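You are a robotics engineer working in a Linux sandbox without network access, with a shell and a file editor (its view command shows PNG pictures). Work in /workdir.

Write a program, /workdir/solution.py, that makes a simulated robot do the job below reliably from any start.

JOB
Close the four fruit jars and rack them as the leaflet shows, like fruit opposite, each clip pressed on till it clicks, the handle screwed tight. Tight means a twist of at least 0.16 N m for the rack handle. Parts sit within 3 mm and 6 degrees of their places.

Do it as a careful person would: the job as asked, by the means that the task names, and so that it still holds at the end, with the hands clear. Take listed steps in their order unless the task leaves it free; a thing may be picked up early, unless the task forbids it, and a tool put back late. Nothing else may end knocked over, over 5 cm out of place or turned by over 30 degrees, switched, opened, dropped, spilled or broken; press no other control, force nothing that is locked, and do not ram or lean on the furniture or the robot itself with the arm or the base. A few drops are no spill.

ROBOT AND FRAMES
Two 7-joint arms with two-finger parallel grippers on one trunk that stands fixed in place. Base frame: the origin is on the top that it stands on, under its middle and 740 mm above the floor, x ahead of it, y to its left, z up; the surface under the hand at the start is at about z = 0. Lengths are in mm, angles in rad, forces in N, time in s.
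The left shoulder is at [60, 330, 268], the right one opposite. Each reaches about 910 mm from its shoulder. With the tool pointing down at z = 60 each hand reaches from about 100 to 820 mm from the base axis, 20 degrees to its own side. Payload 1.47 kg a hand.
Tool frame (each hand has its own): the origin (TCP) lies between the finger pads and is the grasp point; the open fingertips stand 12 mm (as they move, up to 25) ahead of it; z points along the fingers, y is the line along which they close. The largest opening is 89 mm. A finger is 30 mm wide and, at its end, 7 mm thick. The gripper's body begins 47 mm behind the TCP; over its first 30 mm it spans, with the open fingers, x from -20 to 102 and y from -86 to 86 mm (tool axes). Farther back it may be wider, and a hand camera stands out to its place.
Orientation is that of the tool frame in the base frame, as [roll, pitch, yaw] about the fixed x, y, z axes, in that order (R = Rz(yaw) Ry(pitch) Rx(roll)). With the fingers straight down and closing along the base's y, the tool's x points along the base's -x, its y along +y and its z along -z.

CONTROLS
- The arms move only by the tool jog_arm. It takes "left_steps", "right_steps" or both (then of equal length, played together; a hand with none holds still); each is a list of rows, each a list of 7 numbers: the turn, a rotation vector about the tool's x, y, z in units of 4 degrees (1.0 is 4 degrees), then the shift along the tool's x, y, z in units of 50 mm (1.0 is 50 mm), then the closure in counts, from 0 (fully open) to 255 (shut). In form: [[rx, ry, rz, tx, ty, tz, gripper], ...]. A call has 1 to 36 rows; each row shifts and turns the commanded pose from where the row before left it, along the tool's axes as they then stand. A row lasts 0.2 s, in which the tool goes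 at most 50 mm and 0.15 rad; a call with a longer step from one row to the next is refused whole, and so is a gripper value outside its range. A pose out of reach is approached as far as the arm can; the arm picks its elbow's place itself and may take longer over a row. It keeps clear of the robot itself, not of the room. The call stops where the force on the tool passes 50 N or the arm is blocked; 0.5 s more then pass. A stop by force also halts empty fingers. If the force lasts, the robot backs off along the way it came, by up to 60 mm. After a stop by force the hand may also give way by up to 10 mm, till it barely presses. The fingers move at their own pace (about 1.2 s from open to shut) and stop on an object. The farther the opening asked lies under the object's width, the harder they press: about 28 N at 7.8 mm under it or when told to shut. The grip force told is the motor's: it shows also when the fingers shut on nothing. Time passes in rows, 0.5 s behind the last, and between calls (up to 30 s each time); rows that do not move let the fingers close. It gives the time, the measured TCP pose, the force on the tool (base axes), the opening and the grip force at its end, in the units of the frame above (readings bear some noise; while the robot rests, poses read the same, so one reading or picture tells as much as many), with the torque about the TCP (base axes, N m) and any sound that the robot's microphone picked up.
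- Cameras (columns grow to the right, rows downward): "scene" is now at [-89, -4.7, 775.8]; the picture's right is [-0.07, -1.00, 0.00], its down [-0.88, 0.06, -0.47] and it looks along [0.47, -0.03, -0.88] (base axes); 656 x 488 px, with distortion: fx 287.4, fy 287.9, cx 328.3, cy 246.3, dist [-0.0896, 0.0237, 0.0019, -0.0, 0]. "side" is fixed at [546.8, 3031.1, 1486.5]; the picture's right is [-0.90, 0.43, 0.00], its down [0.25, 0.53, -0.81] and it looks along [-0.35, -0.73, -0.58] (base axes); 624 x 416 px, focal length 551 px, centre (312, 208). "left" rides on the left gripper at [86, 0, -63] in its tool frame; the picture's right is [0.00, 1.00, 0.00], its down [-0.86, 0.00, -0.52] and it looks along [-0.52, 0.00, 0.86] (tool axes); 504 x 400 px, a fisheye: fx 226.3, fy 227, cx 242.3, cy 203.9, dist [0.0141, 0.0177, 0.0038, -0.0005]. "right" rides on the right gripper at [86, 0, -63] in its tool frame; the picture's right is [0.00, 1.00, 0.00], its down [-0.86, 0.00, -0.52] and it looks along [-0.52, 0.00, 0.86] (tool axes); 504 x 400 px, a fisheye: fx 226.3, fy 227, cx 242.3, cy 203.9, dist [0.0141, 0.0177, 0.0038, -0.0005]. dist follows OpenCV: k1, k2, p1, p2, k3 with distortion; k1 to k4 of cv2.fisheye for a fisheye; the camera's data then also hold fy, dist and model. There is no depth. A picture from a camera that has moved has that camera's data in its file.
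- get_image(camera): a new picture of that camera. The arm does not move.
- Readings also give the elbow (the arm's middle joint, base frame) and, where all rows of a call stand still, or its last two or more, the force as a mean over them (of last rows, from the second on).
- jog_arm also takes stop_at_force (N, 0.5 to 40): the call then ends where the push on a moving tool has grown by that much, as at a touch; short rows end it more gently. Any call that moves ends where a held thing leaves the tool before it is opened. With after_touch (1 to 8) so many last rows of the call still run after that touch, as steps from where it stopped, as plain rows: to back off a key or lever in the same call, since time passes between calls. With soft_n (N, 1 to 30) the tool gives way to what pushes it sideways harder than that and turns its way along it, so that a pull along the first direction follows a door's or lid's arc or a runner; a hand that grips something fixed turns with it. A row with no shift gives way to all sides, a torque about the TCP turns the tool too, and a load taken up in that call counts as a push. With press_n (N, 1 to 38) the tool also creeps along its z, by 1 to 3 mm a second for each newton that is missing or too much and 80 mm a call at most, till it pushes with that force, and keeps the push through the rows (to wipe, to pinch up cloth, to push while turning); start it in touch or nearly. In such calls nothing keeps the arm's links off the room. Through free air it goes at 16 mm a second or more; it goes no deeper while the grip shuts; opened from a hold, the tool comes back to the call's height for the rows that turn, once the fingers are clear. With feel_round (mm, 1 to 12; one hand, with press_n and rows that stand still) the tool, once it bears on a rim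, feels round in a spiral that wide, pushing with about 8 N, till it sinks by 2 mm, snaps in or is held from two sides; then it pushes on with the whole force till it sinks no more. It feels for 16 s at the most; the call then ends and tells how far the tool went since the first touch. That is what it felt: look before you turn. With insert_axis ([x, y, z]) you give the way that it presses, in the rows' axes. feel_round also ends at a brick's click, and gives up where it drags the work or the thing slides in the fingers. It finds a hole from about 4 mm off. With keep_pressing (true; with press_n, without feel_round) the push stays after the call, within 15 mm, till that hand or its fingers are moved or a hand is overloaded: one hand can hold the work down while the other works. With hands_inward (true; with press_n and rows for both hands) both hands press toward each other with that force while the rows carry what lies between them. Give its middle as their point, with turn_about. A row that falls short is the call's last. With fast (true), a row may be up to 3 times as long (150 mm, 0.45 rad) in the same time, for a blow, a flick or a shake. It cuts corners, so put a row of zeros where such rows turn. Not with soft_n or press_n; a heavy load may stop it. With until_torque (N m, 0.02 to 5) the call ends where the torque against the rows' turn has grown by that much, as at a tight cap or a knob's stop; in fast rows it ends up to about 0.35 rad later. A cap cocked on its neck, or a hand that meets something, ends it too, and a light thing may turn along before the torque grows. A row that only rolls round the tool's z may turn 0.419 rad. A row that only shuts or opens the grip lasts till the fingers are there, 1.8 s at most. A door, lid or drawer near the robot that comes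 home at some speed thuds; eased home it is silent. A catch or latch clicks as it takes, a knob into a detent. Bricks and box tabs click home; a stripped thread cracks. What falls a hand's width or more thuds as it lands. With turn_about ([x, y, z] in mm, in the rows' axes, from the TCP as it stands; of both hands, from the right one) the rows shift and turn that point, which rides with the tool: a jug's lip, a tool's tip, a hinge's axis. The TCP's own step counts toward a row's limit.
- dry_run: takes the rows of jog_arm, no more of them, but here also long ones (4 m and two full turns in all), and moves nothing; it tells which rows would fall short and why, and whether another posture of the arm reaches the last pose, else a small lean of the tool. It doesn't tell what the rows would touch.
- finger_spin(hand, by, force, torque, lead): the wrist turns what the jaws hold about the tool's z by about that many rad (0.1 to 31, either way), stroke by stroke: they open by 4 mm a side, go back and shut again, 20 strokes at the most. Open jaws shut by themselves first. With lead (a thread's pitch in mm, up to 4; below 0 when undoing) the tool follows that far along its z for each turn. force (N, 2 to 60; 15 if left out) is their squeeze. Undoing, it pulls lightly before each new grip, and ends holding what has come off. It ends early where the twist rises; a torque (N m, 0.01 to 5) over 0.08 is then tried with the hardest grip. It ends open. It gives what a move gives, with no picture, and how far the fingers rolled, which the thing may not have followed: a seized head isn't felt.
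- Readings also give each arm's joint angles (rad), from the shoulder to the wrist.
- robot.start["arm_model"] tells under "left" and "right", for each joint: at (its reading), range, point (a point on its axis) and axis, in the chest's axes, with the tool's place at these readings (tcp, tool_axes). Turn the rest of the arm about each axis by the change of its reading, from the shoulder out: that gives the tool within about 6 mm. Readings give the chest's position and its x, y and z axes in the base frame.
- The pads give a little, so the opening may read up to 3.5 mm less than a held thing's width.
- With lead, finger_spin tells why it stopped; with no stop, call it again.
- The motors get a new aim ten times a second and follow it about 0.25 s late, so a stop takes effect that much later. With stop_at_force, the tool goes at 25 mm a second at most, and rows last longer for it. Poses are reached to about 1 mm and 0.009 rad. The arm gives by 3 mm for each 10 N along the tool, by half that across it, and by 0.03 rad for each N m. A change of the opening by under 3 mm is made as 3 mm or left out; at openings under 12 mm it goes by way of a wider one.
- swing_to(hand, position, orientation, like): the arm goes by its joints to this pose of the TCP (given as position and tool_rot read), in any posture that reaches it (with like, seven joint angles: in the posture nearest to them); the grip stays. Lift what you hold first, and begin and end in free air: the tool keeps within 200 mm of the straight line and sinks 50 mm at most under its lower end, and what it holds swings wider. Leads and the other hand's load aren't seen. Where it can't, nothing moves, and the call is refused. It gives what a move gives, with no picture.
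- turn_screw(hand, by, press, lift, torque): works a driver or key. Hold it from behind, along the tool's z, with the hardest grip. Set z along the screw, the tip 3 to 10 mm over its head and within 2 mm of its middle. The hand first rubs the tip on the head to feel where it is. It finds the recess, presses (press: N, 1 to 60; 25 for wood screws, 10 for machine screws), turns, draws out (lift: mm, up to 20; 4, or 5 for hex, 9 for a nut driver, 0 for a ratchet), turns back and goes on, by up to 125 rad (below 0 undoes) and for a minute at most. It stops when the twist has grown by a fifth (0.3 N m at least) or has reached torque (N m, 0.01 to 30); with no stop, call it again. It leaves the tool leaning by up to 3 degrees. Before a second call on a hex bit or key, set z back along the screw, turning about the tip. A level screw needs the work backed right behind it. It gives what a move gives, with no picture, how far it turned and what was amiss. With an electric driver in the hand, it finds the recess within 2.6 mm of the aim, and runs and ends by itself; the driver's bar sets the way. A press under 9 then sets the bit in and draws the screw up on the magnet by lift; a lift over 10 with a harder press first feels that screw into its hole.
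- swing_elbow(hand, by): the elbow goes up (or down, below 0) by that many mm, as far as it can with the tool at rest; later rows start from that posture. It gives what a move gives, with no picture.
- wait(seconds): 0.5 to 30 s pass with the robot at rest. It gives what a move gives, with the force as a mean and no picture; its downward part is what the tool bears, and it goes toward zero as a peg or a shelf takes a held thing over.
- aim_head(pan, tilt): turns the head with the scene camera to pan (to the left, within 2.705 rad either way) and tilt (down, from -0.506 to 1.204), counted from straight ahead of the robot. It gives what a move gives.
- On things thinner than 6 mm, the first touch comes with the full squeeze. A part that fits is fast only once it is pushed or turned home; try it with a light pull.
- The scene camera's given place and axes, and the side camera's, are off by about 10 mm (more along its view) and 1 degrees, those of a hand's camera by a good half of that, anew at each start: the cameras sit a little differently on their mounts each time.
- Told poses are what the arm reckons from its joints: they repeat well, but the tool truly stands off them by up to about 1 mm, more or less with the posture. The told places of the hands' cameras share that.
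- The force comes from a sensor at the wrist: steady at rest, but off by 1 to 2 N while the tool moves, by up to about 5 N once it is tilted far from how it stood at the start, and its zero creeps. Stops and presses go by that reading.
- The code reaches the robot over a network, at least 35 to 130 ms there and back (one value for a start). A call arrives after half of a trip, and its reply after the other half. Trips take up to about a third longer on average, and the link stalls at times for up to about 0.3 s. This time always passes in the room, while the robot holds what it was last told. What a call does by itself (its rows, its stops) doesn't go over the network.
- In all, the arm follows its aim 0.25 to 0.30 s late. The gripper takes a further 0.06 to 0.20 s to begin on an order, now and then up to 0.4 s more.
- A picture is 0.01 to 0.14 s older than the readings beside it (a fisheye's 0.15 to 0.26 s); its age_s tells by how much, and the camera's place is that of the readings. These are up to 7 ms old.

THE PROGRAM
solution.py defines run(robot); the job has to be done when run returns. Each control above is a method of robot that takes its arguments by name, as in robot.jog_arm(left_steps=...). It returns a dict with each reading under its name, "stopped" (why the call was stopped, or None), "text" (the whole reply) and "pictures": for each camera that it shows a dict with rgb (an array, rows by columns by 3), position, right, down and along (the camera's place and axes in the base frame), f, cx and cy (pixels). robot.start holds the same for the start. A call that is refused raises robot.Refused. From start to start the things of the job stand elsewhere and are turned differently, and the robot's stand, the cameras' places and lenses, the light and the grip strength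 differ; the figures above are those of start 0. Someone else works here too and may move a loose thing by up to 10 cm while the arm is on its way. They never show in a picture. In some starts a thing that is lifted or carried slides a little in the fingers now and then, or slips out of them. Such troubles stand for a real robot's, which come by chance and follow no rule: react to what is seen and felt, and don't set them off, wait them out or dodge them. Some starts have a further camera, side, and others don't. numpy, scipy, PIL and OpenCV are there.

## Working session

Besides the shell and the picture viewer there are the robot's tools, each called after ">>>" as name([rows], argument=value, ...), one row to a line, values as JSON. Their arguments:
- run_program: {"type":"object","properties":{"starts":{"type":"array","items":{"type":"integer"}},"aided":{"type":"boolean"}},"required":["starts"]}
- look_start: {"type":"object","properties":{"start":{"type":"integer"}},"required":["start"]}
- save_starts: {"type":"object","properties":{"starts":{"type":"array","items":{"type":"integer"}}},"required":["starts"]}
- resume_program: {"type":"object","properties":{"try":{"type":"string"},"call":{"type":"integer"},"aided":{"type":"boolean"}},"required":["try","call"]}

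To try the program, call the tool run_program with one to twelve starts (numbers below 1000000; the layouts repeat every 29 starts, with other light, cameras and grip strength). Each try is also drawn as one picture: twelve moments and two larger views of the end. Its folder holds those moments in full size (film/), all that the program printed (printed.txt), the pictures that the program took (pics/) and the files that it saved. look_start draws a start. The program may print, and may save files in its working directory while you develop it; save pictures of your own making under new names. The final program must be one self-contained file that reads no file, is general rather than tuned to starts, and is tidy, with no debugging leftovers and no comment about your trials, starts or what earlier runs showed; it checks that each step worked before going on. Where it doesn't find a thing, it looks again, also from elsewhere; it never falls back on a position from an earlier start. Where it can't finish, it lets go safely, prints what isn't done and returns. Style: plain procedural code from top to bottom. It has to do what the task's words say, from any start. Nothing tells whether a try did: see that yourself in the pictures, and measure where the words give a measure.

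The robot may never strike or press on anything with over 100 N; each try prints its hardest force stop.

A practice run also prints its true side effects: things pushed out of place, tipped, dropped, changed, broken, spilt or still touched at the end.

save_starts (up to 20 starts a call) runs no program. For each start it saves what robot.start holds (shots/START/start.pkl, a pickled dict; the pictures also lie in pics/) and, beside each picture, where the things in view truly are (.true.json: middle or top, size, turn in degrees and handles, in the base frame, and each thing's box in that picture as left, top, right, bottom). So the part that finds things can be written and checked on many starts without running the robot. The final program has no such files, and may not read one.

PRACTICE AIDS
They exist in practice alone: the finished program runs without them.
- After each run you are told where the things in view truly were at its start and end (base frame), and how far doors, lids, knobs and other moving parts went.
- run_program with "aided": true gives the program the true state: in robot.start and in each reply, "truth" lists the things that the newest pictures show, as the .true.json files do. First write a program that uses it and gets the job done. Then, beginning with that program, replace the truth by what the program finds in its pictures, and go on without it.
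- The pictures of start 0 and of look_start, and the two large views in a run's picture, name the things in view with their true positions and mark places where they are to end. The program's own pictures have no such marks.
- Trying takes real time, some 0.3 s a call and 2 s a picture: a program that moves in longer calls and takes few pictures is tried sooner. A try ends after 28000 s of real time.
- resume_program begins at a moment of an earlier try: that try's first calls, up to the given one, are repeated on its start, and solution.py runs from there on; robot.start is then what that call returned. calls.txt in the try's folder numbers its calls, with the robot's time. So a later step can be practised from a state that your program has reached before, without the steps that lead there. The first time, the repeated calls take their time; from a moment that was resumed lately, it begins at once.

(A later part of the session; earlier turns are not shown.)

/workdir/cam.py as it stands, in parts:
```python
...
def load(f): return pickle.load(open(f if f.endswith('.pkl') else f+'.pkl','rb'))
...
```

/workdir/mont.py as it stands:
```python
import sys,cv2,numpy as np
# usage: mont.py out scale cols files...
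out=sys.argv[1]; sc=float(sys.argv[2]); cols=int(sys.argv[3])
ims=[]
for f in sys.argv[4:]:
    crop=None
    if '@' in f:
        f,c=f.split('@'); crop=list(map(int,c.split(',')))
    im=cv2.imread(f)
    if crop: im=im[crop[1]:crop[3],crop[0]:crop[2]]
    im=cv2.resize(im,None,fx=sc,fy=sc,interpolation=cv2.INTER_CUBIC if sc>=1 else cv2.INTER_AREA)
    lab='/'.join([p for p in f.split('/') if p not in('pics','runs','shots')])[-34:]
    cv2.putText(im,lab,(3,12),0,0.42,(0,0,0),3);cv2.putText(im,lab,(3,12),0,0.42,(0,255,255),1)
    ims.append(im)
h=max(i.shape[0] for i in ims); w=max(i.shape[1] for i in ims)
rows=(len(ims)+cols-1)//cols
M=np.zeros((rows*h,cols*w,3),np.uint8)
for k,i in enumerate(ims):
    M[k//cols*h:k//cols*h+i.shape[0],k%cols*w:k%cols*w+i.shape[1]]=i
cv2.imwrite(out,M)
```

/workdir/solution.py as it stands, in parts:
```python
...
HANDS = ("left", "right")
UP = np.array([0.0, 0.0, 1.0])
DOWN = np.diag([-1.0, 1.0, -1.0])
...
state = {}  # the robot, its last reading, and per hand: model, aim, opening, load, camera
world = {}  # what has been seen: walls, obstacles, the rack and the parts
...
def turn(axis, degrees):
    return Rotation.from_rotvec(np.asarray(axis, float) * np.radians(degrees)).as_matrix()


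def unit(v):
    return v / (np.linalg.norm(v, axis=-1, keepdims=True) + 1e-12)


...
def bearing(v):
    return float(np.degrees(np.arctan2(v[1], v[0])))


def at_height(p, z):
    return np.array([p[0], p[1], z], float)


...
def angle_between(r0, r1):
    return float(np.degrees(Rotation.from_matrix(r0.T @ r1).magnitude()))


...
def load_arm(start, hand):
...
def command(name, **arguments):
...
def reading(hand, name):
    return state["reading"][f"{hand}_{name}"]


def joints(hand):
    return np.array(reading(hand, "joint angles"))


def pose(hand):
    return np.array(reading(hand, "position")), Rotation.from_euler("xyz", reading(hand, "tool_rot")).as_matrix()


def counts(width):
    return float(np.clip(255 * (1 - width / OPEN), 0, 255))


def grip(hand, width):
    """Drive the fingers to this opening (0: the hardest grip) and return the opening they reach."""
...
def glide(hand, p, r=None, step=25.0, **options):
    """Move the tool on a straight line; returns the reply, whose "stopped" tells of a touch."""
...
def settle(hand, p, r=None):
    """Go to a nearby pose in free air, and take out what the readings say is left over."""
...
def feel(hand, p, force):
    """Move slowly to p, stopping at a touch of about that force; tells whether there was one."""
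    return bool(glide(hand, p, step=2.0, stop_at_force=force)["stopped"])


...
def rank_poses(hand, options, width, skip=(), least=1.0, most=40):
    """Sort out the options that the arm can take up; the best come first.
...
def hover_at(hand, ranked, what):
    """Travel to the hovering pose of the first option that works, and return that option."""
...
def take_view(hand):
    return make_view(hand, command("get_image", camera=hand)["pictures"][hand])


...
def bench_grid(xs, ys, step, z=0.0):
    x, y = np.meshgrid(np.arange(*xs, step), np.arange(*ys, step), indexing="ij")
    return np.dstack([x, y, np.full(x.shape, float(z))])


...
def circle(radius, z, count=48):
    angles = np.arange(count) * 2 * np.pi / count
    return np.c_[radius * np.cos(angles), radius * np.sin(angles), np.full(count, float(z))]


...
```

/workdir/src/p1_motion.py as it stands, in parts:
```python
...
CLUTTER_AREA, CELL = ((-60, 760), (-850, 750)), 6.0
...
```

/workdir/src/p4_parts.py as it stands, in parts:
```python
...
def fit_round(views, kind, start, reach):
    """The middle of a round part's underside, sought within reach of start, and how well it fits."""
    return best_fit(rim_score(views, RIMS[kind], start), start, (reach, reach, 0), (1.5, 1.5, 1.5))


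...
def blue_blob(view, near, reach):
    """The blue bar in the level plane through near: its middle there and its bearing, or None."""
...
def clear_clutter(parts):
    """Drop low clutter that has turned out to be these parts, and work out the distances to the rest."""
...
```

View /workdir/start0/pics/000_scene.png

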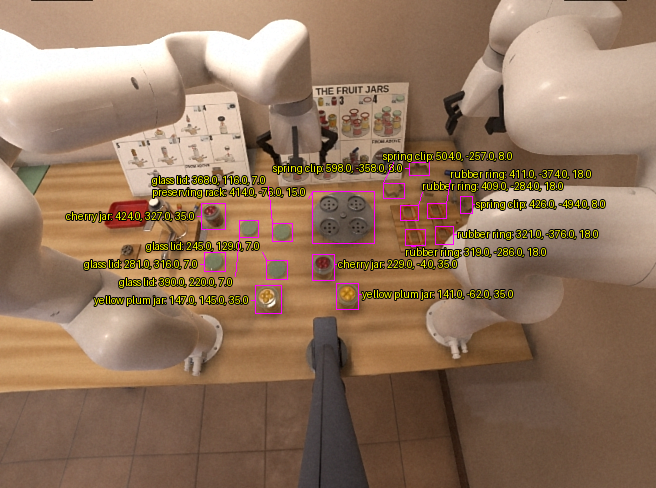

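```bash
cd /workdir && ls runs/019_start0 runs/018_start0 runs/022_start0 | head -80; cat runs/019_start0/printed.txt | cut -c1-220 | head -30; cat runs/022_start0/printed.txt | cut -c1-220 | head -40; python mont.py v/a.png 1 3 runs/018_start0/g5.png runs/018_start0/g6.png runs/019_start0/k0.png runs/019_start0/k1.png runs/019_start0/k2.png runs/019_start0/k3.png
```

```text
runs/018_start0:
calls.txt
film
film.png
g0.pkl
g0.png
g1.pkl
g1.png
g2.pkl
g2.png
g3.pkl
g3.png
g4.pkl
g4.png
g5.pkl
g5.png
g6.pkl
g6.png
pics
printed.txt
solution.py

runs/019_start0:
calls.txt
film
film.png
k0.pkl
k0.png
k1.pkl
k1.png
k2.pkl
k2.png
k3.pkl
k3.png
k4.pkl
k4.png
pics
printed.txt
solution.py

runs/022_start0:
calls.txt
film
film.png
k4.pkl
k4.png
pics
printed.txt
solution.py
grip [279.8, -169.1, 139.5] F [-0.3, 0.2, 0.3] M [-0.02, -0.03, 0.0] w 18.4  [] 
hover [413. -77. 176.] [ 0.62 -0.14  0.    2.08 -0.    1.2  -0.95] 0.56 51.6 dq [-0.03 -0.    0.02  0.    0.01 -0.   -0.  ] [-0.8 -0.4  0.3]
touch [413.5, -76.8, 168.1] F [-0.2, 0.7, 0.6] M [-0.1, -0.02, 0.0] w 18.4 stopped in row 6 (right hand): the force on the tool changed by as much as was a [] 
feel [412.8, -75.7, 167.2] F [-1.3, -0.9, 5.7] M [-0.18, 0.13, 0.0] w 18.4  [] 
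['chest position: [0.1, -0.0, 268.1]', 'chest axes: [[1.0, 0.0, 0.0001], [0.0, 1.0, 0.0], [-0.0001, 0.0, 1.0]]', 'head pan, tilt: [-0.066, 1.084]'] None
turn [412.9, -75.8, 167.2] F [-1.3, -0.9, 4.1] M [-0.25, -0.01, 0.01] w 18.4  [] 
-0.531 None
turn [412.4, -75.2, 167.2] F [-2.1, -0.1, 4.3] M [-0.12, 0.16, 0.01] w 18.4  [] 
-0.115 None
turn [413.2, -74.9, 167.0] F [-1.0, 0.4, 4.5] M [-0.03, 0.16, 0.0] w 18.4  [] 
0.302 None
turn [413.2, -74.5, 167.0] F [-1.6, 1.2, 4.0] M [0.11, 0.04, 0.0] w 18.4  [] 
0.719 None
turn [413.5, -74.9, 167.0] F [-1.0, 1.6, 3.6] M [0.09, -0.02, 0.01] w 18.4  [] 
1.136 None
turn [413.1, -74.0, 166.9] F [-0.5, 1.0, 4.4] M [0.06, -0.09, 0.0] w 18.4  [] 
1.56 None
turn [413.2, -74.6, 166.8] F [-0.3, 1.3, 3.0] M [0.11, -0.1, 0.0] w 18.4  [] 
1.983 None
turn [414.0, -74.9, 166.8] F [0.4, 1.1, 4.5] M [0.06, -0.24, 0.01] w 18.4  [] 
2.393 None
touch [412.5, -76.6, 168.1] F [-0.8, 0.2, 0.6] M [-0.08, -0.07, 0.01] w 18.4 stopped in row 4 (right hand): the force on the tool changed by as much as was a [] 
feel [408.2, -73.2, 164.8] F [-1.7, -2.0, 7.4] M [-0.4, 0.02, -0.01] w 18.4  [] 
    {'stopped': None, 'time': 299.9, 'the right tool went since the first touch': [-4.6, 3.2, -3.3]}
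['time: 299.9', 'left_position: [329.9, 519.7, 420.4]'] head pan, tilt: [-0.066, 1.084]
turn [408.3, -72.5, 164.8] F [0.4, -0.5, 3.3] M [-0.08, -0.19, 0.0] w 18.4  [] 
-0.51
    {'stopped': None, 'time': 300.9}
turn [408.8, -72.8, 164.9] F [0.5, 0.7, 4.5] M [-0.05, -0.21, 0.01] w 18.4  [] 
-0.108
    {'stopped': None, 'time': 301.9}
turn [408.5, -72.2, 164.7] F [1.2, 0.3, 3.6] M [-0.09, -0.32, 0.01] w 18.4  [] 
0.325
    {'stopped': None, 'time': 303.0}
turn [407.3, -73.3, 161.2] F [-0.4, 0.4, -1.1] M [-0.06, -0.07, 0.0] w 18.4  [] 
0.744
    {'stopped': None, 'time': 304.0}
turn [407.7, -72.9, 157.0] F [-0.5, 0.1, -0.9] M [-0.02, -0.08, 0.01] w 18.4  [] 
1.159
    {'stopped': None, 'time': 305.0}
turn [407.8, -72.8, 153.8] F [-0.4, -0.1, 1.6] M [-0.09, 0.01, 0.01] w 18.4  [] 
1.581
    {'stopped': None, 'time': 306.1}
turn [407.0, -73.3, 151.5] F [-0.6, 0.2, -1.1] M [-0.03, -0.11, 0.01] w 18.4  [] 
1.991
    {'stopped': None, 'time': 307.1}
turn [406.9, -72.7, 148.1] F [-0.6, 1.5, -0.5] M [0.04, -0.06, 0.2] w 18.4  [] 
2.405
    {'stopped': None, 'time': 308.1}
pull [406.6, -72.7, 148.1] F [-0.5, 1.8, -2.4] M [0.02, -0.11, 0.1] w 18.4  [] 
pull [406.8, -72.6, 148.1] F [-0.9, 1.6, -4.7] M [0.0, -0.14, 0.11] w 18.4  [] 
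pull [406.7, -73.5, 149.6] F [-0.7, 0.8, -1.1] M [0.0, 0.0, 0.0] w 18.4  [] 
pull [406.9, -73.4, 151.1] F [-0.5, 0.3, -1.0] M [-0.03, -0.06, 0.0] w 18.4  [] 
```

View /workdir/v/a.png

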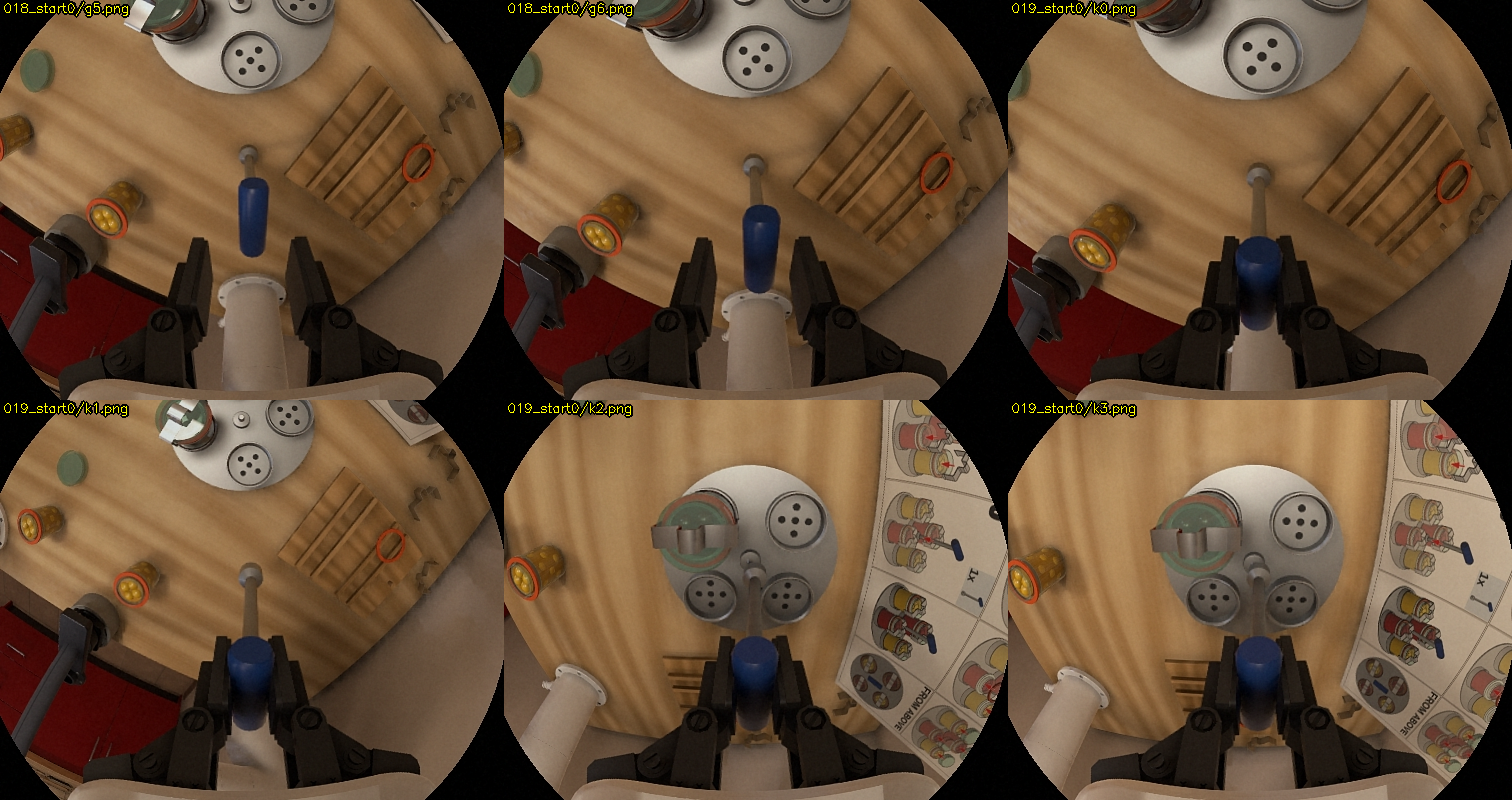

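```bash
cd /workdir && cat cam.py | head -50; python -c "
import numpy as np; print(np.load('c0.npy'))"; cat t8.py | head -60; tail -5 runs/018_start0/calls.txt | cut -c1-200
```

```text
import numpy as np, cv2, pickle
from scipy.spatial.transform import Rotation as Rot
from scipy.optimize import least_squares
def load(f): return pickle.load(open(f if f.endswith('.pkl') else f+'.pkl','rb'))
def campose(P,c):
    R=np.array([P['right'],P['down'],P['along']]).T; U,_,V=np.linalg.svd(R); R=U@V
    return P['position']+R@c[:3],R@Rot.from_rotvec(c[3:6]).as_matrix()
def intr(P,c):
    e=list(c[6:])+[0]*4
    return P['f']+e[0],P['fy']+e[0],P['cx']+e[1],P['cy']+e[2],np.array(P['dist'])+[e[3],0,0,0]
def proj(P,X,c):
    p,R=campose(P,c); Y=(np.asarray(X,float)-p)@R; fx,fy,cx,cy,k=intr(P,c)
    r=np.hypot(Y[...,0],Y[...,1])+1e-9; t=np.arctan2(r,Y[...,2]); t2=t*t
    s=t*(1+t2*(k[0]+t2*(k[1]+t2*(k[2]+t2*k[3]))))/r
    return np.stack([fx*s*Y[...,0]+cx,fy*s*Y[...,1]+cy],-1)
def ray(P,uv,c):
    p,R=campose(P,c); fx,fy,cx,cy,k=intr(P,c); uv=np.asarray(uv,float)
    x=(uv[...,0]-cx)/fx;y=(uv[...,1]-cy)/fy; d=np.hypot(x,y)+1e-9; t=d.copy()
    for _ in range(8): t2=t*t; t=d/(1+t2*(k[0]+t2*(k[1]+t2*(k[2]+t2*k[3]))))
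    return p,np.stack([np.sin(t)*x/d,np.sin(t)*y/d,np.cos(t)],-1)@R.T
def hit(P,uv,z,c):
    p,d=ray(P,uv,c); return p+d*((z-p[2])/d[...,2])[...,None]
def ortho(P,c,x0,y0,half,z,res=0.25,img=None):
    g=np.arange(-half,half,res); X,Y=np.meshgrid(x0-g,y0-g,indexing='ij')
    uv=proj(P,np.stack([X,Y,X*0+z],-1),c).astype(np.float32)
    return cv2.remap(P['rgb'] if img is None else img,uv[...,0],uv[...,1],cv2.INTER_CUBIC)
def tri(obs,c):
    A=np.zeros((3,3));b=np.zeros(3)
    for P,uv in obs:
        p,d=ray(P,np.array(uv,float),c); M=np.eye(3)-np.outer(d,d); A+=M;b+=M@p
    X=np.linalg.solve(A,b); return X,[np.round(proj(P,X,c)-uv,1) for P,uv in obs]
def circ(x,y,z,r,n=72):
    a=np.linspace(0,2*np.pi,n); return np.stack([x+r*np.cos(a),y+r*np.sin(a),z+0*a],1)
def over(P,c,curves,cen,half=70,sc=4,gain=1.3,dots=True):
    u=np.round(proj(P,cen,c)).astype(int); x0,y0=u-half
    M=np.float32([[sc,0,-x0*sc+sc/2-.5],[0,sc,-y0*sc+sc/2-.5]])
    im=cv2.warpAffine(P['rgb'][:,:,::-1].copy(),M,(2*half*sc,2*half*sc),flags=cv2.INTER_CUBIC)
    im=np.clip(im*float(gain),0,255).astype(np.uint8)
    cols=[(0,255,255),(255,255,0),(255,0,255),(0,255,0),(0,0,255),(255,100,0)]
    for k,C in enumerate(curves):
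        v=proj(P,C,c)@M[:,:2].T+M[:,2]
        for q in v: cv2.circle(im,tuple(np.round(q*4).astype(int)),4,cols[k%6],-1,cv2.LINE_AA,2)
    return im
def grid(ims,cols,out):
    h=max(i.shape[0] for i in ims); w=max(i.shape[1] for i in ims)
    M=np.zeros((-(-len(ims)//cols)*h,cols*w,3),np.uint8)
    for k,i in enumerate(ims): M[k//cols*h:k//cols*h+i.shape[0],k%cols*w:k%cols*w+i.shape[1]]=i
    cv2.imwrite(out,M)
[-3.51516399e+00 -9.00997859e-01  5.00127015e+00 -1.08574695e-02
  1.66722402e-03  1.70277240e-03]
exec(open('dev.py').read())
ims=[]
for d in('024_start5','024_start12','024_start14','024_start4'):
    V=load_run(d); s=int(d.split('start')[1]); T=truth(s); W=[v for v in V if 'overview' in v['tag']]; map_room(W); t=time.time()
    for v in V: blank_leaflets(v)
    r=spot_rack(W); world['rack']={'kind':'rack','at':at_height(r,0),'pose':np.r_[r[:2],0]}; world['parts']=[world['rack']]
    for kind,name in(('cherry','cherry jar'),('plum','yellow plum jar'),('lid','glass lid'),('ring','rubber ring')):
        f=spot_round(W,kind); out=[]; P=[np.array(x['centre'],float) for x in T if x['name']==name]
        for p,sc in f[:6]:
            near=sorted(V[2:],key=lambda v:np.linalg.norm(v['place']-p))[:3]
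            q,fs=fit_round(near,kind,at_height(p,16*(kind=='ring')),6); e=min(P,key=lambda c:apart(c,q))
            out.append((round(sc,2),round(fs,2),*np.round((q-e)[:2],1).tolist()))
            if apart(q,e)<8: world['parts'].append(dict(kind=kind,at=q))
        print(kind,out)
    b=fit_board(W,[p for p in world['parts'] if p['kind']=='ring']); print(b); world['parts']+=[b] if b else []
    h=spot_handle(W); H=fit_handle(W,h); print(h,H,'\n',fit_handle(V[2:],h)); world['parts']+=[H] if H else []; print('t',time.time()-t)
    map_clutter(W+V[:2],0); print('t',time.time()-t)
    ims.append(label(cv2.resize(cv2.applyColorMap(top(u8(world['heights'],0,300)),cv2.COLORMAP_TURBO),None,fx=3,fy=3,interpolation=0),d))
    map_clutter(W+V[:2],1)
    ims.append(label(cv2.resize(cv2.applyColorMap(top(u8(world['heights'],0,300)),cv2.COLORMAP_TURBO),None,fx=3,fy=3,interpolation=0),d))
    L=[v for v in V if v['tag'].endswith('run/look_at')]
    C=spot_clips(L,(-40,740),(-world['bench']['edge']-20,0)); print('t',time.time()-t)
    print([(round(c['score'],2),*np.round(clip_middle(c)[:2]).tolist(),round(c['yaw']),c['standing']) for c in C[:8]]); print([(x['centre'],x['yaw']) for x in T if 'clip' in x['name']])
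grid(ims,2)
204 263.4 s get_image
205 264.4 s jog_arm
206 265.3 s jog_arm
207 266.1 s jog_arm
208 266.2 s get_image
```

```bash
cd /workdir && cat > xw2.py <<'EOF'
import pickle
def begin0(robot):
    state.clear(); world.clear()
    state.update(robot=robot,reading=robot.start)
    am=robot.start.get('arm_model') or pickle.load(open('/workdir/shots/0/start.pkl','rb'))['arm_model']
    for h in HANDS:
        w=reading(h,'grip_width')
        state[h]=dict(arm=load_arm({**robot.start,'arm_model':am},h),load=None,opening=0 if reading(h,'finger_force')>10 else w,mount=np.zeros(6),parked=False); state[h]['aim']=pose(h)
    state['right']['mount']=np.load('/workdir/c0.npy')
    s,c=np.cos(.35),np.sin(.35)
    world['solids']=[np.array([[0,1,0,-523.]]),np.array([[-1,0,0,-740.]]),np.array([[-s,0,c,-538*s],[0,1,0,110],[0,-1,0,295],[0,0,1,280]]),np.array([[-s,0,c,-500*s],[0,1,0,700],[0,-1,0,-220],[0,0,1,280]])]
    world['parts']=[dict(kind='rack',at=np.array([414,-76,0.])),dict(kind='cherry',at=np.array([374,-31,32.]))]
    world['heights']=np.zeros(bench_grid(*CLUTTER_AREA,CELL).shape[:2]); clear_clutter([])
def more(r): return {k:v for k,v in r.items() if not k.startswith(('left','right','chest','head')) and k not in('truth','text','pictures','stopped')}
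def show(tag,h='right'):
    r=state['reading']
    print(tag,reading(h,'position'),'F',reading(h,'force'),'M',reading(h,'moment'),'w',reading(h,'grip_width'),'j7',round(joints(h)[6],2),(r['stopped'] or '')[:90],more(r))
def save(v,name): cv2.imwrite(name+'.png',v['rgb'][:,:,::-1])
def goto(h,opts,w,**k):
    rk=rank_poses(h,opts,w,**k); o=hover_at(h,rk,'x'); print('hover',np.round(o['p']),np.round(o['q'],2),round(o['cost'],2),round(o['gap'],1)); return o
def up(h,d): return glide(h,state[h]['aim'][0]+UP*d)
EOF
cat > x15.py <<'EOF'
RIMS['foot']=[(paleness,10.5,0,12.5,1.0)]
def spin(h,pivot,degrees,**options):
    p,r=pose(h); n=int(np.ceil(abs(degrees)/8.4))
    rows=[[*(-UP@r*degrees/n/4).tolist(),0,0,0,counts(state[h]['opening'])]]*n
    reply=command('jog_arm',**{h+'_steps':rows},turn_about=((pivot-p)@r).tolist(),**options)
    state[h]['aim']=pose(h); return reply
def run(robot):
    begin0(robot); h='right'
    v=take_view(h); top=np.array([280,-170,134.6]); b,yaw=blue_blob(v,top,60); foot,s=fit_round([v],'foot',at_height(top,0),9); print('bar',b,yaw,'foot',foot,s)
    R=state[h]['aim'][1]; yaw=min((yaw,yaw+180),key=lambda a:angle_between(R,turn(UP,a)@DOWN)); R=turn(UP,yaw)@DOWN
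    settle(h,at_height(foot,165),R); v=take_view(h); save(v,'a'); b,yaw=blue_blob(v,top,60); foot,s=fit_round([v],'foot',foot,4); print('bar',b,yaw,'foot',foot,s)
    settle(h,at_height(foot,139)); grip(h,0); show('grip'); up(h,20); v=take_view(h); p,R=pose(h)
    f,s=fit_round([v],'foot',at_height(p,p[2]-139),6); held=(f-p)@R; print('in hand',held,s); save(v,'b')
    axis=unit(held-[0,0,4.4]); up(h,110)
    stud=np.array([413.2,-76.8,28.6]); opts=[]
    for a in range(0,360,20):
        r=turn(UP,a)@DOWN@Rotation.align_vectors([UP],[axis])[0].as_matrix()
        opts.append(dict(p=stud+UP*8-r@held,r=r,back=UP*90,cost=0))
    rk=rank_poses(h,opts,18); rk=sorted(rk,key=lambda o:o['cost']+2*abs(o['q'][6]+2.5)); o=hover_at(h,rk,'x'); print(o['q'])
    settle(h,o['p']); save(take_view(h),'c'); feel(h,o['p']-UP*14,2); show('touch'); print(pose(h)[0]+pose(h)[1]@held)
    command('jog_arm',right_steps=[[0,0,0,0,0,0,255]]*3,press_n=8,feel_round=4); show('feel'); print(pose(h)[0]+pose(h)[1]@held)
    for k in range(7):
        p,R=pose(h); spin(h,p+R@held,42,press_n=6,until_torque=0.2); show('turn'); print(pose(h)[0]+pose(h)[1]@held)
        if state['reading']['stopped']: break
    save(take_view(h),'d')
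    for k in range(3): up(h,1); show('pull')
    up(h,-3); show('back')
EOF
cat src/p*.py xw2.py x15.py > solution.py
```

```text
(no output)
```

>>> resume_program(try="runs/018_start0", call=208)

```text
start 0: the program crashed; ended at 266 s after 1 calls; force stops 0; side effects: none; picture: runs/025_start0/film.png
truly, at the start (base frame, mm): preserving rack middle [414.0, -76.0, 15.0], turned -93.0 degrees; cherry jar middle [229.0, -4.0, 35.0], turned 7.0 degrees; rubber ring middle [319.0, -286.0, 18.0], turned -89.0 degrees; glass lid middle [245.0, 129.0, 7.0], turned 82.0 degrees; yellow plum jar middle [141.0, -62.0, 35.0], turned -44.0 degrees; rubber ring middle [321.0, -376.0, 18.0], turned -89.0 degrees; glass lid middle [281.0, 316.0, 7.0], turned -94.0 degrees; cherry jar middle [424.0, 327.0, 35.0], turned -137.0 degrees; rubber ring middle [409.0, -284.0, 18.0], turned -89.0 degrees; glass lid middle [368.0, 116.0, 7.0], turned 90.0 degrees; yellow plum jar middle [147.0, 145.0, 35.0], turned 39.0 degrees; rubber ring middle [411.0, -374.0, 18.0], turned -89.0 degrees; glass lid middle [390.0, 220.0, 7.0], turned -173.0 degrees; spring clip middle [598.0, -358.0, 8.0], turned 96.0 degrees; spring clip middle [504.0, -257.0, 8.0], turned -68.0 degrees; spring clip middle [426.0, -494.0, 8.0], turned -141.0 degrees
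truly, at the end (base frame, mm): preserving rack middle [414.0, -76.0, 15.0], turned -93.0 degrees; cherry jar middle [374.0, -30.0, 43.0], turned 8.0 degrees; rubber ring middle [374.0, -31.0, 70.0], turned -89.0 degrees; glass lid middle [245.0, 129.0, 7.0], turned 82.0 degrees; yellow plum jar middle [141.0, -62.0, 35.0], turned -44.0 degrees; rubber ring middle [147.0, 145.0, 62.0], turned -95.0 degrees; glass lid middle [281.0, 316.0, 7.0], turned -94.0 degrees; cherry jar middle [424.0, 327.0, 35.0], turned -137.0 degrees; rubber ring middle [142.0, -62.0, 62.0], turned -89.0 degrees; glass lid middle [374.0, -31.0, 78.0], turned 91.0 degrees; yellow plum jar middle [147.0, 145.0, 35.0], turned 39.0 degrees; rubber ring middle [410.0, -367.0, 18.0], turned -91.0 degrees; glass lid middle [390.0, 220.0, 7.0], turned -173.0 degrees; spring clip middle [598.0, -358.0, 8.0], turned 96.0 degrees; spring clip middle [374.0, -30.0, 79.0], turned 178.0 degrees; spring clip middle [426.0, -494.0, 8.0], turned -141.0 degrees
Traceback (most recent call last):
  File "solution.py", line 1171, in run
    v=take_view(h); top=np.array([280,-170,134.6]); b,yaw=blue_blob(v,top,60); foot,s=fit_round([v],'foot',at_height(top,0),9); print('bar',b,yaw,'foot',foot,s)
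                                                    ^^^^^
TypeError: cannot unpack non-iterable NoneType object
```

```bash
cd /workdir && python - <<'EOF'
s=open('x15.py').read()
s=s.replace("    v=take_view(h); top=","    up(h,50); v=take_view(h); top=")
s=s.replace("settle(h,at_height(foot,165),R)","settle(h,at_height(foot,205),R)")
open('x15.py','w').write(s)
EOF
cat src/p*.py xw2.py x15.py > solution.py
```

```text
(no output)
```

>>> resume_program(try="runs/018_start0", call=208)

```text
start 0: the program ran to its end; ended at 319 s after 33 calls; force stops 0; side effects: canning handle is still touched; picture: runs/026_start0/film.png
truly, at the start (base frame, mm): preserving rack middle [414.0, -76.0, 15.0], turned -93.0 degrees; cherry jar middle [229.0, -4.0, 35.0], turned 7.0 degrees; rubber ring middle [319.0, -286.0, 18.0], turned -89.0 degrees; glass lid middle [245.0, 129.0, 7.0], turned 82.0 degrees; yellow plum jar middle [141.0, -62.0, 35.0], turned -44.0 degrees; rubber ring middle [321.0, -376.0, 18.0], turned -89.0 degrees; glass lid middle [281.0, 316.0, 7.0], turned -94.0 degrees; cherry jar middle [424.0, 327.0, 35.0], turned -137.0 degrees; rubber ring middle [409.0, -284.0, 18.0], turned -89.0 degrees; glass lid middle [368.0, 116.0, 7.0], turned 90.0 degrees; yellow plum jar middle [147.0, 145.0, 35.0], turned 39.0 degrees; rubber ring middle [411.0, -374.0, 18.0], turned -89.0 degrees; glass lid middle [390.0, 220.0, 7.0], turned -173.0 degrees; spring clip middle [598.0, -358.0, 8.0], turned 96.0 degrees; spring clip middle [504.0, -257.0, 8.0], turned -68.0 degrees; spring clip middle [426.0, -494.0, 8.0], turned -141.0 degrees
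truly, at the end (base frame, mm): preserving rack middle [417.0, -78.0, 15.0], turned -90.0 degrees; cherry jar middle [374.0, -34.0, 43.0], turned 10.0 degrees; rubber ring middle [375.0, -35.0, 70.0], turned -87.0 degrees; glass lid middle [245.0, 129.0, 7.0], turned 82.0 degrees; yellow plum jar middle [141.0, -62.0, 35.0], turned -44.0 degrees; rubber ring middle [147.0, 145.0, 62.0], turned -95.0 degrees; glass lid middle [281.0, 316.0, 7.0], turned -94.0 degrees; cherry jar middle [424.0, 327.0, 35.0], turned -137.0 degrees; rubber ring middle [142.0, -62.0, 62.0], turned -89.0 degrees; glass lid middle [375.0, -34.0, 78.0], turned 93.0 degrees; yellow plum jar middle [147.0, 145.0, 35.0], turned 39.0 degrees; rubber ring middle [410.0, -367.0, 18.0], turned -91.0 degrees; glass lid middle [390.0, 220.0, 7.0], turned -173.0 degrees; spring clip middle [598.0, -358.0, 8.0], turned 96.0 degrees; spring clip middle [374.0, -34.0, 79.0], turned -180.0 degrees; spring clip middle [426.0, -494.0, 8.0], turned -141.0 degrees
bar [ 279.22251928 -174.29727506  134.6       ] -145.76120320031933 foot [ 277.096 -176.096    0.   ] 0.7082094192504883
bar [ 279.11007673 -174.77984655  134.6       ] -145.79530660822994 foot [ 277.336 -176.48     0.   ] 0.6940588633219401
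grip [277.3, -176.2, 139.4] F [-0.7, 0.4, 0.3] M [-0.07, -0.11, 0.01] w 18.9 j7 -0.32  {'time': 274.6}
in hand [ -2.83688273   0.77643129 138.98387487] 0.5944011688232422
[ 0.6182469  -0.12255926  0.          2.0629199   0.00790079  1.22189774
 -2.5262211 ]
touch [413.3, -76.8, 168.0] F [-0.5, 0.1, 0.3] M [-0.02, -0.06, 0.0] w 18.4 j7 -2.53 stopped in row 6 (right hand): the force on the tool changed by as much as was asked; the  {'time': 286.4, 'stopped in row 6 (right hand)': "the force on the tool changed by as much as was asked; the commanded pose now lies on the row's line, as far along as the tool got"}
[413.21821206 -76.52276295  28.9853077 ]
feel [413.6, -76.7, 166.1] F [-2.0, -0.3, 6.8] M [-0.12, 0.16, 0.02] w 18.4 j7 -2.55  {'time': 303.7, 'the right tool went since the first touch': [0.1, 0.0, -2.3]}
[413.37364239 -76.42705473  27.08545944]
turn [412.7, -75.5, 166.1] F [-1.6, 1.1, 4.5] M [0.09, 0.01, 0.01] w 18.4 j7 -1.81  {'time': 305.3}
[413.31054367 -75.11619434  27.08687776]
turn [413.9, -75.7, 166.1] F [-0.3, 1.2, 5.2] M [0.11, -0.25, 0.0] w 18.4 j7 -1.08  {'time': 307.1}
[414.85444418 -75.23703203  27.08905467]
turn [414.6, -75.9, 166.0] F [0.4, -0.4, 5.6] M [-0.19, -0.18, 0.0] w 18.4 j7 -0.32  {'time': 308.8}
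[416.07971794 -77.21614969  26.99911364]
turn [412.8, -75.8, 160.5] F [-3.6, -3.2, 2.1] M [-0.04, -0.15, 0.01] w 18.4 j7 0.42  {'time': 310.4}
[411.92708619 -77.99826969  21.50513011]
turn [414.8, -77.2, 159.8] F [-6.1, -4.3, 5.9] M [-0.03, -0.32, 0.01] w 18.4 j7 1.16  {'time': 312.0}
[413.14699469 -77.71142968  20.79577619]
turn [415.9, -76.2, 159.8] F [-3.1, 0.1, 5.0] M [-0.2, -0.22, 0.02] w 18.4 j7 1.89  {'time': 313.7}
[414.41199494 -75.7448591   20.79371629]
turn [417.0, -76.5, 159.5] F [4.2, 2.7, 4.3] M [-0.28, -0.03, 0.02] w 18.4 j7 2.62  {'time': 315.3}
[416.73523796 -75.40213651  20.48959456]
pull [416.7, -76.5, 159.6] F [4.3, 3.1, 2.6] M [-0.24, -0.1, 0.02] w 18.4 j7 2.62  {'time': 316.2}
pull [416.2, -76.5, 159.9] F [4.5, 3.2, 0.8] M [-0.19, -0.16, 0.01] w 18.4 j7 2.62  {'time': 317.1}
pull [416.1, -76.6, 159.9] F [4.0, 3.6, -1.1] M [-0.12, -0.24, 0.02] w 18.4 j7 2.62  {'time': 317.9}
back [417.0, -76.5, 159.6] F [3.7, 3.0, 3.5] M [-0.2, 0.0, 0.02] w 18.4 j7 2.62  {'time': 318.8}
```

```bash
cd /workdir && ls runs/026_start0/pics; python mont.py v/a.png 5 4 runs/026_start0/a.png@210,110,300,270 runs/026_start0/b.png@210,130,300,290 runs/026_start0/c.png@210,130,300,290 runs/026_start0/d.png@210,130,300,290
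```

```text
251_right.json
251_right.png
253_right.json
253_right.png
257_right.json
257_right.png
263_right.json
263_right.png
271_right.json
271_right.png
282_right.json
282_right.png
```

View /workdir/v/a.png

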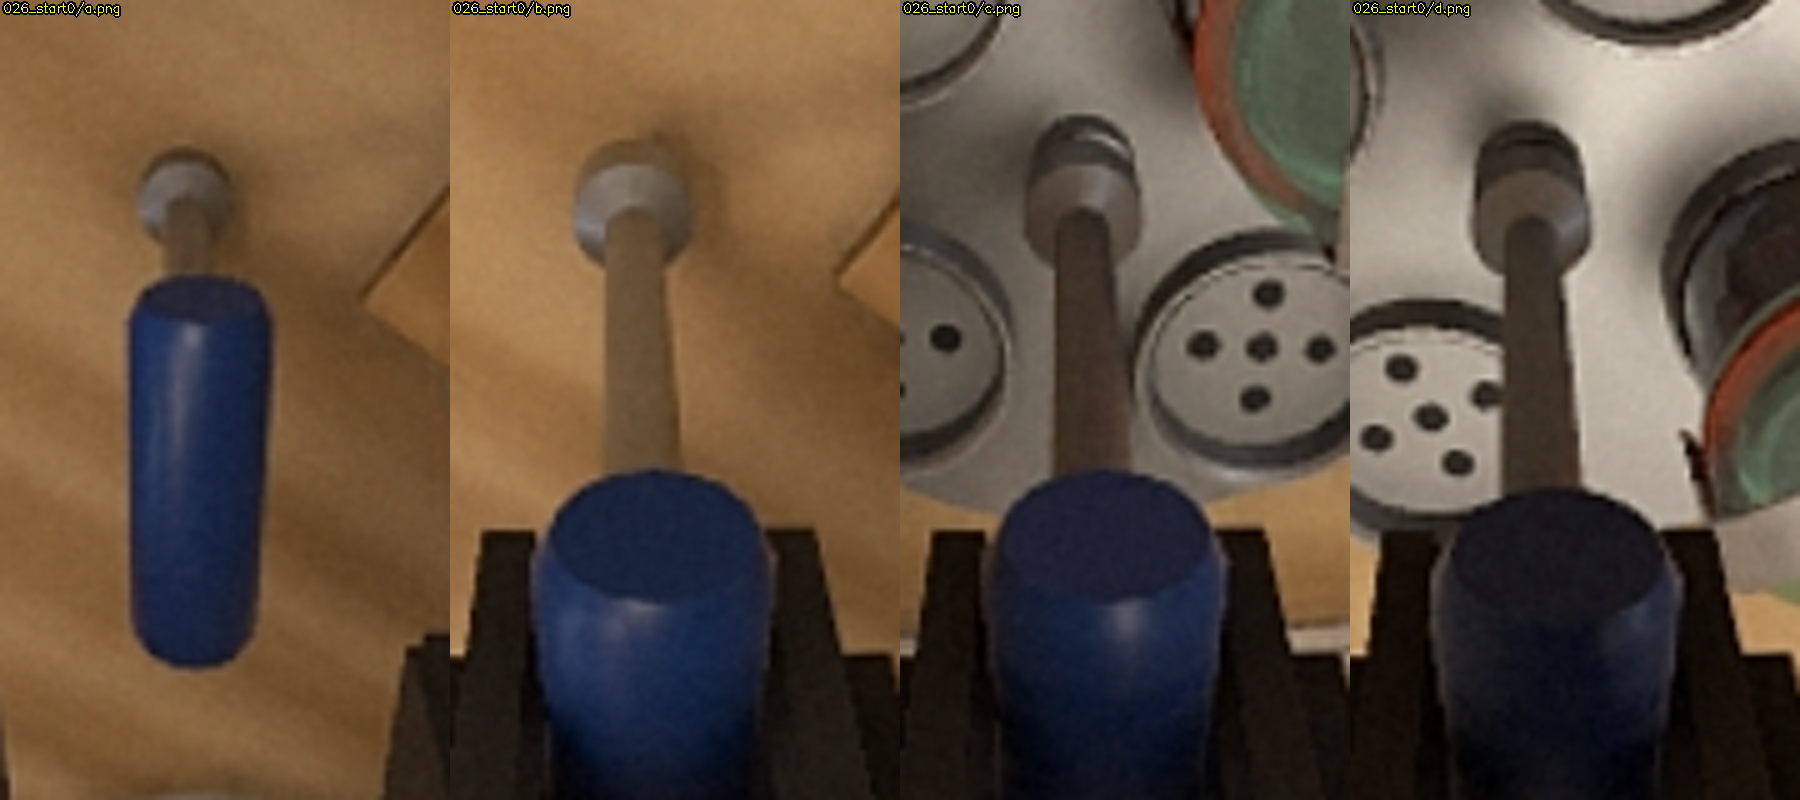

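```bash
cd /workdir && cat > x15.py <<'EOF'
RIMS['foot']=[(paleness,10.5,12.5,12.5,1.0)]
def spin(h,pivot,degrees,**options):
    p,r=state[h]['aim']; n=int(np.ceil(abs(degrees)/8.4))
    rows=[[*(-UP@r*degrees/n/4).tolist(),0,0,0,counts(state[h]['opening'])]]*n
    reply=command('jog_arm',**{h+'_steps':rows},turn_about=((pivot-p)@r).tolist(),**options)
    T=turn(UP,-degrees)
    state[h]['aim']=pose(h) if reply['stopped'] else (at_height(pivot+T@(p-pivot),pose(h)[0][2]),T@r); return reply
def run(robot):
    begin0(robot); h='right'
    up(h,50); v=take_view(h); top=np.array([280,-170,134.6]); b,yaw=blue_blob(v,top,60); foot,s=fit_round([v],'foot',at_height(top,0),9); print('bar',b,yaw,'foot',foot,s)
    R=state[h]['aim'][1]; yaw=min((yaw,yaw+180),key=lambda a:angle_between(R,turn(UP,a)@DOWN)); R=turn(UP,yaw)@DOWN
    settle(h,at_height(foot,205),R); v=take_view(h); save(v,'a'); b,yaw=blue_blob(v,top,60); foot,s=fit_round([v],'foot',foot,4); print('bar',b,yaw,'foot',foot,s)
    settle(h,at_height(foot,139)); v=take_view(h); print('low',fit_round([v],'foot',foot,4)); grip(h,0); show('grip');v=take_view(h); print('gripped',fit_round([v],'foot',foot,4)); up(h,20); v=take_view(h); p,R=pose(h)
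    f,s=fit_round([v],'foot',at_height(p,p[2]-139),6); held=(f-p)@R; print('in hand',held,s); save(v,'b')
    axis=unit(held-[0,0,4.4]); up(h,110)
    stud=np.array([413.2,-76.8,28.6]); opts=[]
    for a in range(0,360,20):
        r=turn(UP,a)@DOWN@Rotation.align_vectors([UP],[axis])[0].as_matrix()
        opts.append(dict(p=stud+UP*4-r@held,r=r,back=UP*90,cost=0))
    rk=rank_poses(h,opts,18); rk=sorted(rk,key=lambda o:o['cost']+2*abs(o['q'][6]+2.5)); o=hover_at(h,rk,'x'); print(o['q'])
    foot_now=lambda:pose(h)[0]+pose(h)[1]@held
    for d in [0*UP]+list(circle(1.3,0,6))+list(circle(2.4,0,12)):
        for _ in range(2): settle(h,state[h]['aim'][0]*0+o['p']+d+(pose(h)[0]+pose(h)[1]@held-(pose(h)[0]+o['r']@held))*[-1,-1,0],o['r'])
        feel(h,state[h]['aim'][0]-UP*14,2); print(d,foot_now(),reading(h,'force'))
        if foot_now()[2]<25.5: break
        up(h,4)
    save(take_view(h),'c')
    pivot=at_height(foot_now(),0)+(state[h]['aim'][0]-pose(h)[0])
    for k in range(7):
        spin(h,pivot,42,press_n=4,until_torque=0.2); show('turn'); print(foot_now())
        if state['reading']['stopped']: break
    save(take_view(h),'d')
    for k in range(4): up(h,1.5); show('pull')
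    up(h,-6); show('back')
EOF
cat src/p*.py xw2.py x15.py > solution.py
```

```text
(no output)
```

>>> resume_program(try="runs/018_start0", call=208)

```text
start 0: the program ran to its end; ended at 302 s after 34 calls; force stops 0; side effects: canning handle is still touched; picture: runs/027_start0/film.png
truly, at the start (base frame, mm): preserving rack middle [414.0, -76.0, 15.0], turned -93.0 degrees; cherry jar middle [229.0, -4.0, 35.0], turned 7.0 degrees; rubber ring middle [319.0, -286.0, 18.0], turned -89.0 degrees; glass lid middle [245.0, 129.0, 7.0], turned 82.0 degrees; yellow plum jar middle [141.0, -62.0, 35.0], turned -44.0 degrees; rubber ring middle [321.0, -376.0, 18.0], turned -89.0 degrees; glass lid middle [281.0, 316.0, 7.0], turned -94.0 degrees; cherry jar middle [424.0, 327.0, 35.0], turned -137.0 degrees; rubber ring middle [409.0, -284.0, 18.0], turned -89.0 degrees; glass lid middle [368.0, 116.0, 7.0], turned 90.0 degrees; yellow plum jar middle [147.0, 145.0, 35.0], turned 39.0 degrees; rubber ring middle [411.0, -374.0, 18.0], turned -89.0 degrees; glass lid middle [390.0, 220.0, 7.0], turned -173.0 degrees; spring clip middle [598.0, -358.0, 8.0], turned 96.0 degrees; spring clip middle [504.0, -257.0, 8.0], turned -68.0 degrees; spring clip middle [426.0, -494.0, 8.0], turned -141.0 degrees
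truly, at the end (base frame, mm): preserving rack middle [414.0, -78.0, 15.0], turned -94.0 degrees; cherry jar middle [374.0, -31.0, 43.0], turned 7.0 degrees; rubber ring middle [375.0, -32.0, 70.0], turned -91.0 degrees; glass lid middle [245.0, 129.0, 7.0], turned 82.0 degrees; yellow plum jar middle [141.0, -62.0, 35.0], turned -44.0 degrees; rubber ring middle [147.0, 145.0, 62.0], turned -95.0 degrees; glass lid middle [281.0, 316.0, 7.0], turned -94.0 degrees; cherry jar middle [424.0, 327.0, 35.0], turned -137.0 degrees; rubber ring middle [142.0, -62.0, 62.0], turned -89.0 degrees; glass lid middle [375.0, -31.0, 78.0], turned 90.0 degrees; yellow plum jar middle [147.0, 145.0, 35.0], turned 39.0 degrees; rubber ring middle [410.0, -367.0, 18.0], turned -91.0 degrees; glass lid middle [390.0, 220.0, 7.0], turned -173.0 degrees; spring clip middle [598.0, -358.0, 8.0], turned 96.0 degrees; spring clip middle [374.0, -31.0, 79.0], turned 177.0 degrees; spring clip middle [426.0, -494.0, 8.0], turned -141.0 degrees
bar [ 279.31982356 -174.44135963  134.6       ] -145.80791978148258 foot [ 279.64  -174.044    0.   ] 0.7732369105021158
bar [ 278.90359712 -174.76043165  134.6       ] -145.9539527434518 foot [ 278.884 -175.136    0.   ] 0.7663719813028972
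low (array([ 279.58 , -174.776,    0.   ]), 0.7521806081136068)
grip [279.7, -175.6, 138.3] F [-0.7, 0.3, 0.1] M [-0.05, -0.09, 0.01] w 18.4 j7 -0.32  {'time': 274.5}
gripped (array([ 279.34, -175.04,    0.  ]), 0.7283260345458984)
in hand [ -0.73722773  -0.78093667 138.9994714 ] 0.7519641876220703
[ 0.61810099 -0.13605481  0.          2.09263918  0.0084302   1.18625996
 -2.52675525]
[0. 0. 0.] [413.06437486 -76.88169544  21.79686498] [-0.5, 0.2, -0.3]
turn [413.5, -76.4, 160.6] F [-1.9, -0.6, 3.9] M [-0.08, 0.0, 0.02] w 18.4 j7 -1.79  {'time': 287.5}
[413.34189397 -76.63676611  21.59667141]
turn [413.6, -76.4, 160.5] F [-1.6, -0.4, 2.6] M [-0.02, -0.07, 0.03] w 18.4 j7 -1.06  {'time': 289.1}
[413.73910515 -76.42789568  21.49645225]
turn [413.8, -76.5, 160.3] F [-1.8, -0.5, 4.5] M [-0.08, 0.0, 0.03] w 18.4 j7 -0.32  {'time': 290.8}
[414.04800708 -76.38847628  21.29664583]
turn [414.4, -77.3, 160.2] F [3.0, 1.0, 2.9] M [-0.15, 0.11, 0.03] w 18.4 j7 0.42  {'time': 292.4}
[415.25353073 -76.83400529  21.19978147]
turn [414.6, -77.5, 160.0] F [0.2, -0.1, 3.5] M [-0.15, -0.27, 0.02] w 18.4 j7 1.16  {'time': 294.0}
[415.76909659 -77.34442781  21.00138336]
turn [414.4, -77.6, 159.9] F [1.7, -0.1, 2.0] M [-0.3, -0.27, -0.01] w 18.4 j7 1.88  {'time': 295.6}
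[415.5560966  -77.90688312  20.90152634]
turn [414.2, -77.5, 159.7] F [2.4, -2.7, 3.2] M [-0.26, 0.0, 0.01] w 18.4 j7 2.61  {'time': 297.3}
[414.53931739 -78.51804624  20.70052208]
pull [414.1, -77.5, 159.7] F [3.0, -2.0, 1.3] M [-0.25, -0.05, 0.02] w 18.4 j7 2.62  {'time': 298.3}
pull [413.4, -77.5, 160.2] F [3.0, -1.0, -1.7] M [-0.23, -0.28, -0.01] w 18.4 j7 2.62  {'time': 299.1}
pull [413.0, -77.5, 160.4] F [2.4, -0.3, -3.6] M [-0.16, -0.31, -0.01] w 18.4 j7 2.62  {'time': 299.9}
pull [411.7, -78.1, 160.5] F [1.5, -1.4, -4.5] M [-0.22, -0.23, -0.01] w 18.4 j7 2.62  {'time': 300.8}
back [413.5, -77.8, 159.9] F [0.7, -2.2, 3.4] M [-0.28, 0.07, 0.01] w 18.4 j7 2.61  {'time': 301.6}
```

```bash
cd /workdir && tail -3 runs/027_start0/calls.txt; cat > x16.py <<'EOF'
def spin(h,pivot,degrees,per=8.4,**options):
    p,r=state[h]['aim']; n=int(np.ceil(abs(degrees)/per))
    rows=[[*(-UP@r*degrees/n/4).tolist(),0,0,0,counts(state[h]['opening'])]]*n
    reply=command('jog_arm',**{h+'_steps':rows},turn_about=((pivot-p)@r).tolist(),**options)
    T=turn(UP,-degrees)
    state[h]['aim']=pose(h) if reply['stopped'] else (at_height(pivot+T@(p-pivot),pose(h)[0][2]),T@r); return reply
def run(robot):
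    begin0(robot); h='right'
    stud=np.array([413.6,-77.7,0]); total=294
    for k in range(9):
        p,R=pose(h); grip(h,85); glide(h,at_height(stud,p[2]),turn(UP,bearing(-R[:,0]))@DOWN); spin(h,stud,-180); settle(h,at_height(stud,p[2])); grip(h,0); show('regrip')
        per=8.4 if k<4 else 3
        for j in range(2):
            spin(h,stud,90,per,press_n=5,until_torque=0.08); show('turn %d'%total); total+=90
            if state['reading']['stopped']: break
        if state['reading']['stopped']: break
    for k in range(14):
        spin(h,stud,3,press_n=10); show('tight')
        if abs(reading(h,'moment')[2])>0.7: break
EOF
cat src/p*.py xw2.py x16.py > solution.py
```

```text
240 299.9 s jog_arm
241 300.8 s jog_arm
242 301.6 s jog_arm
```

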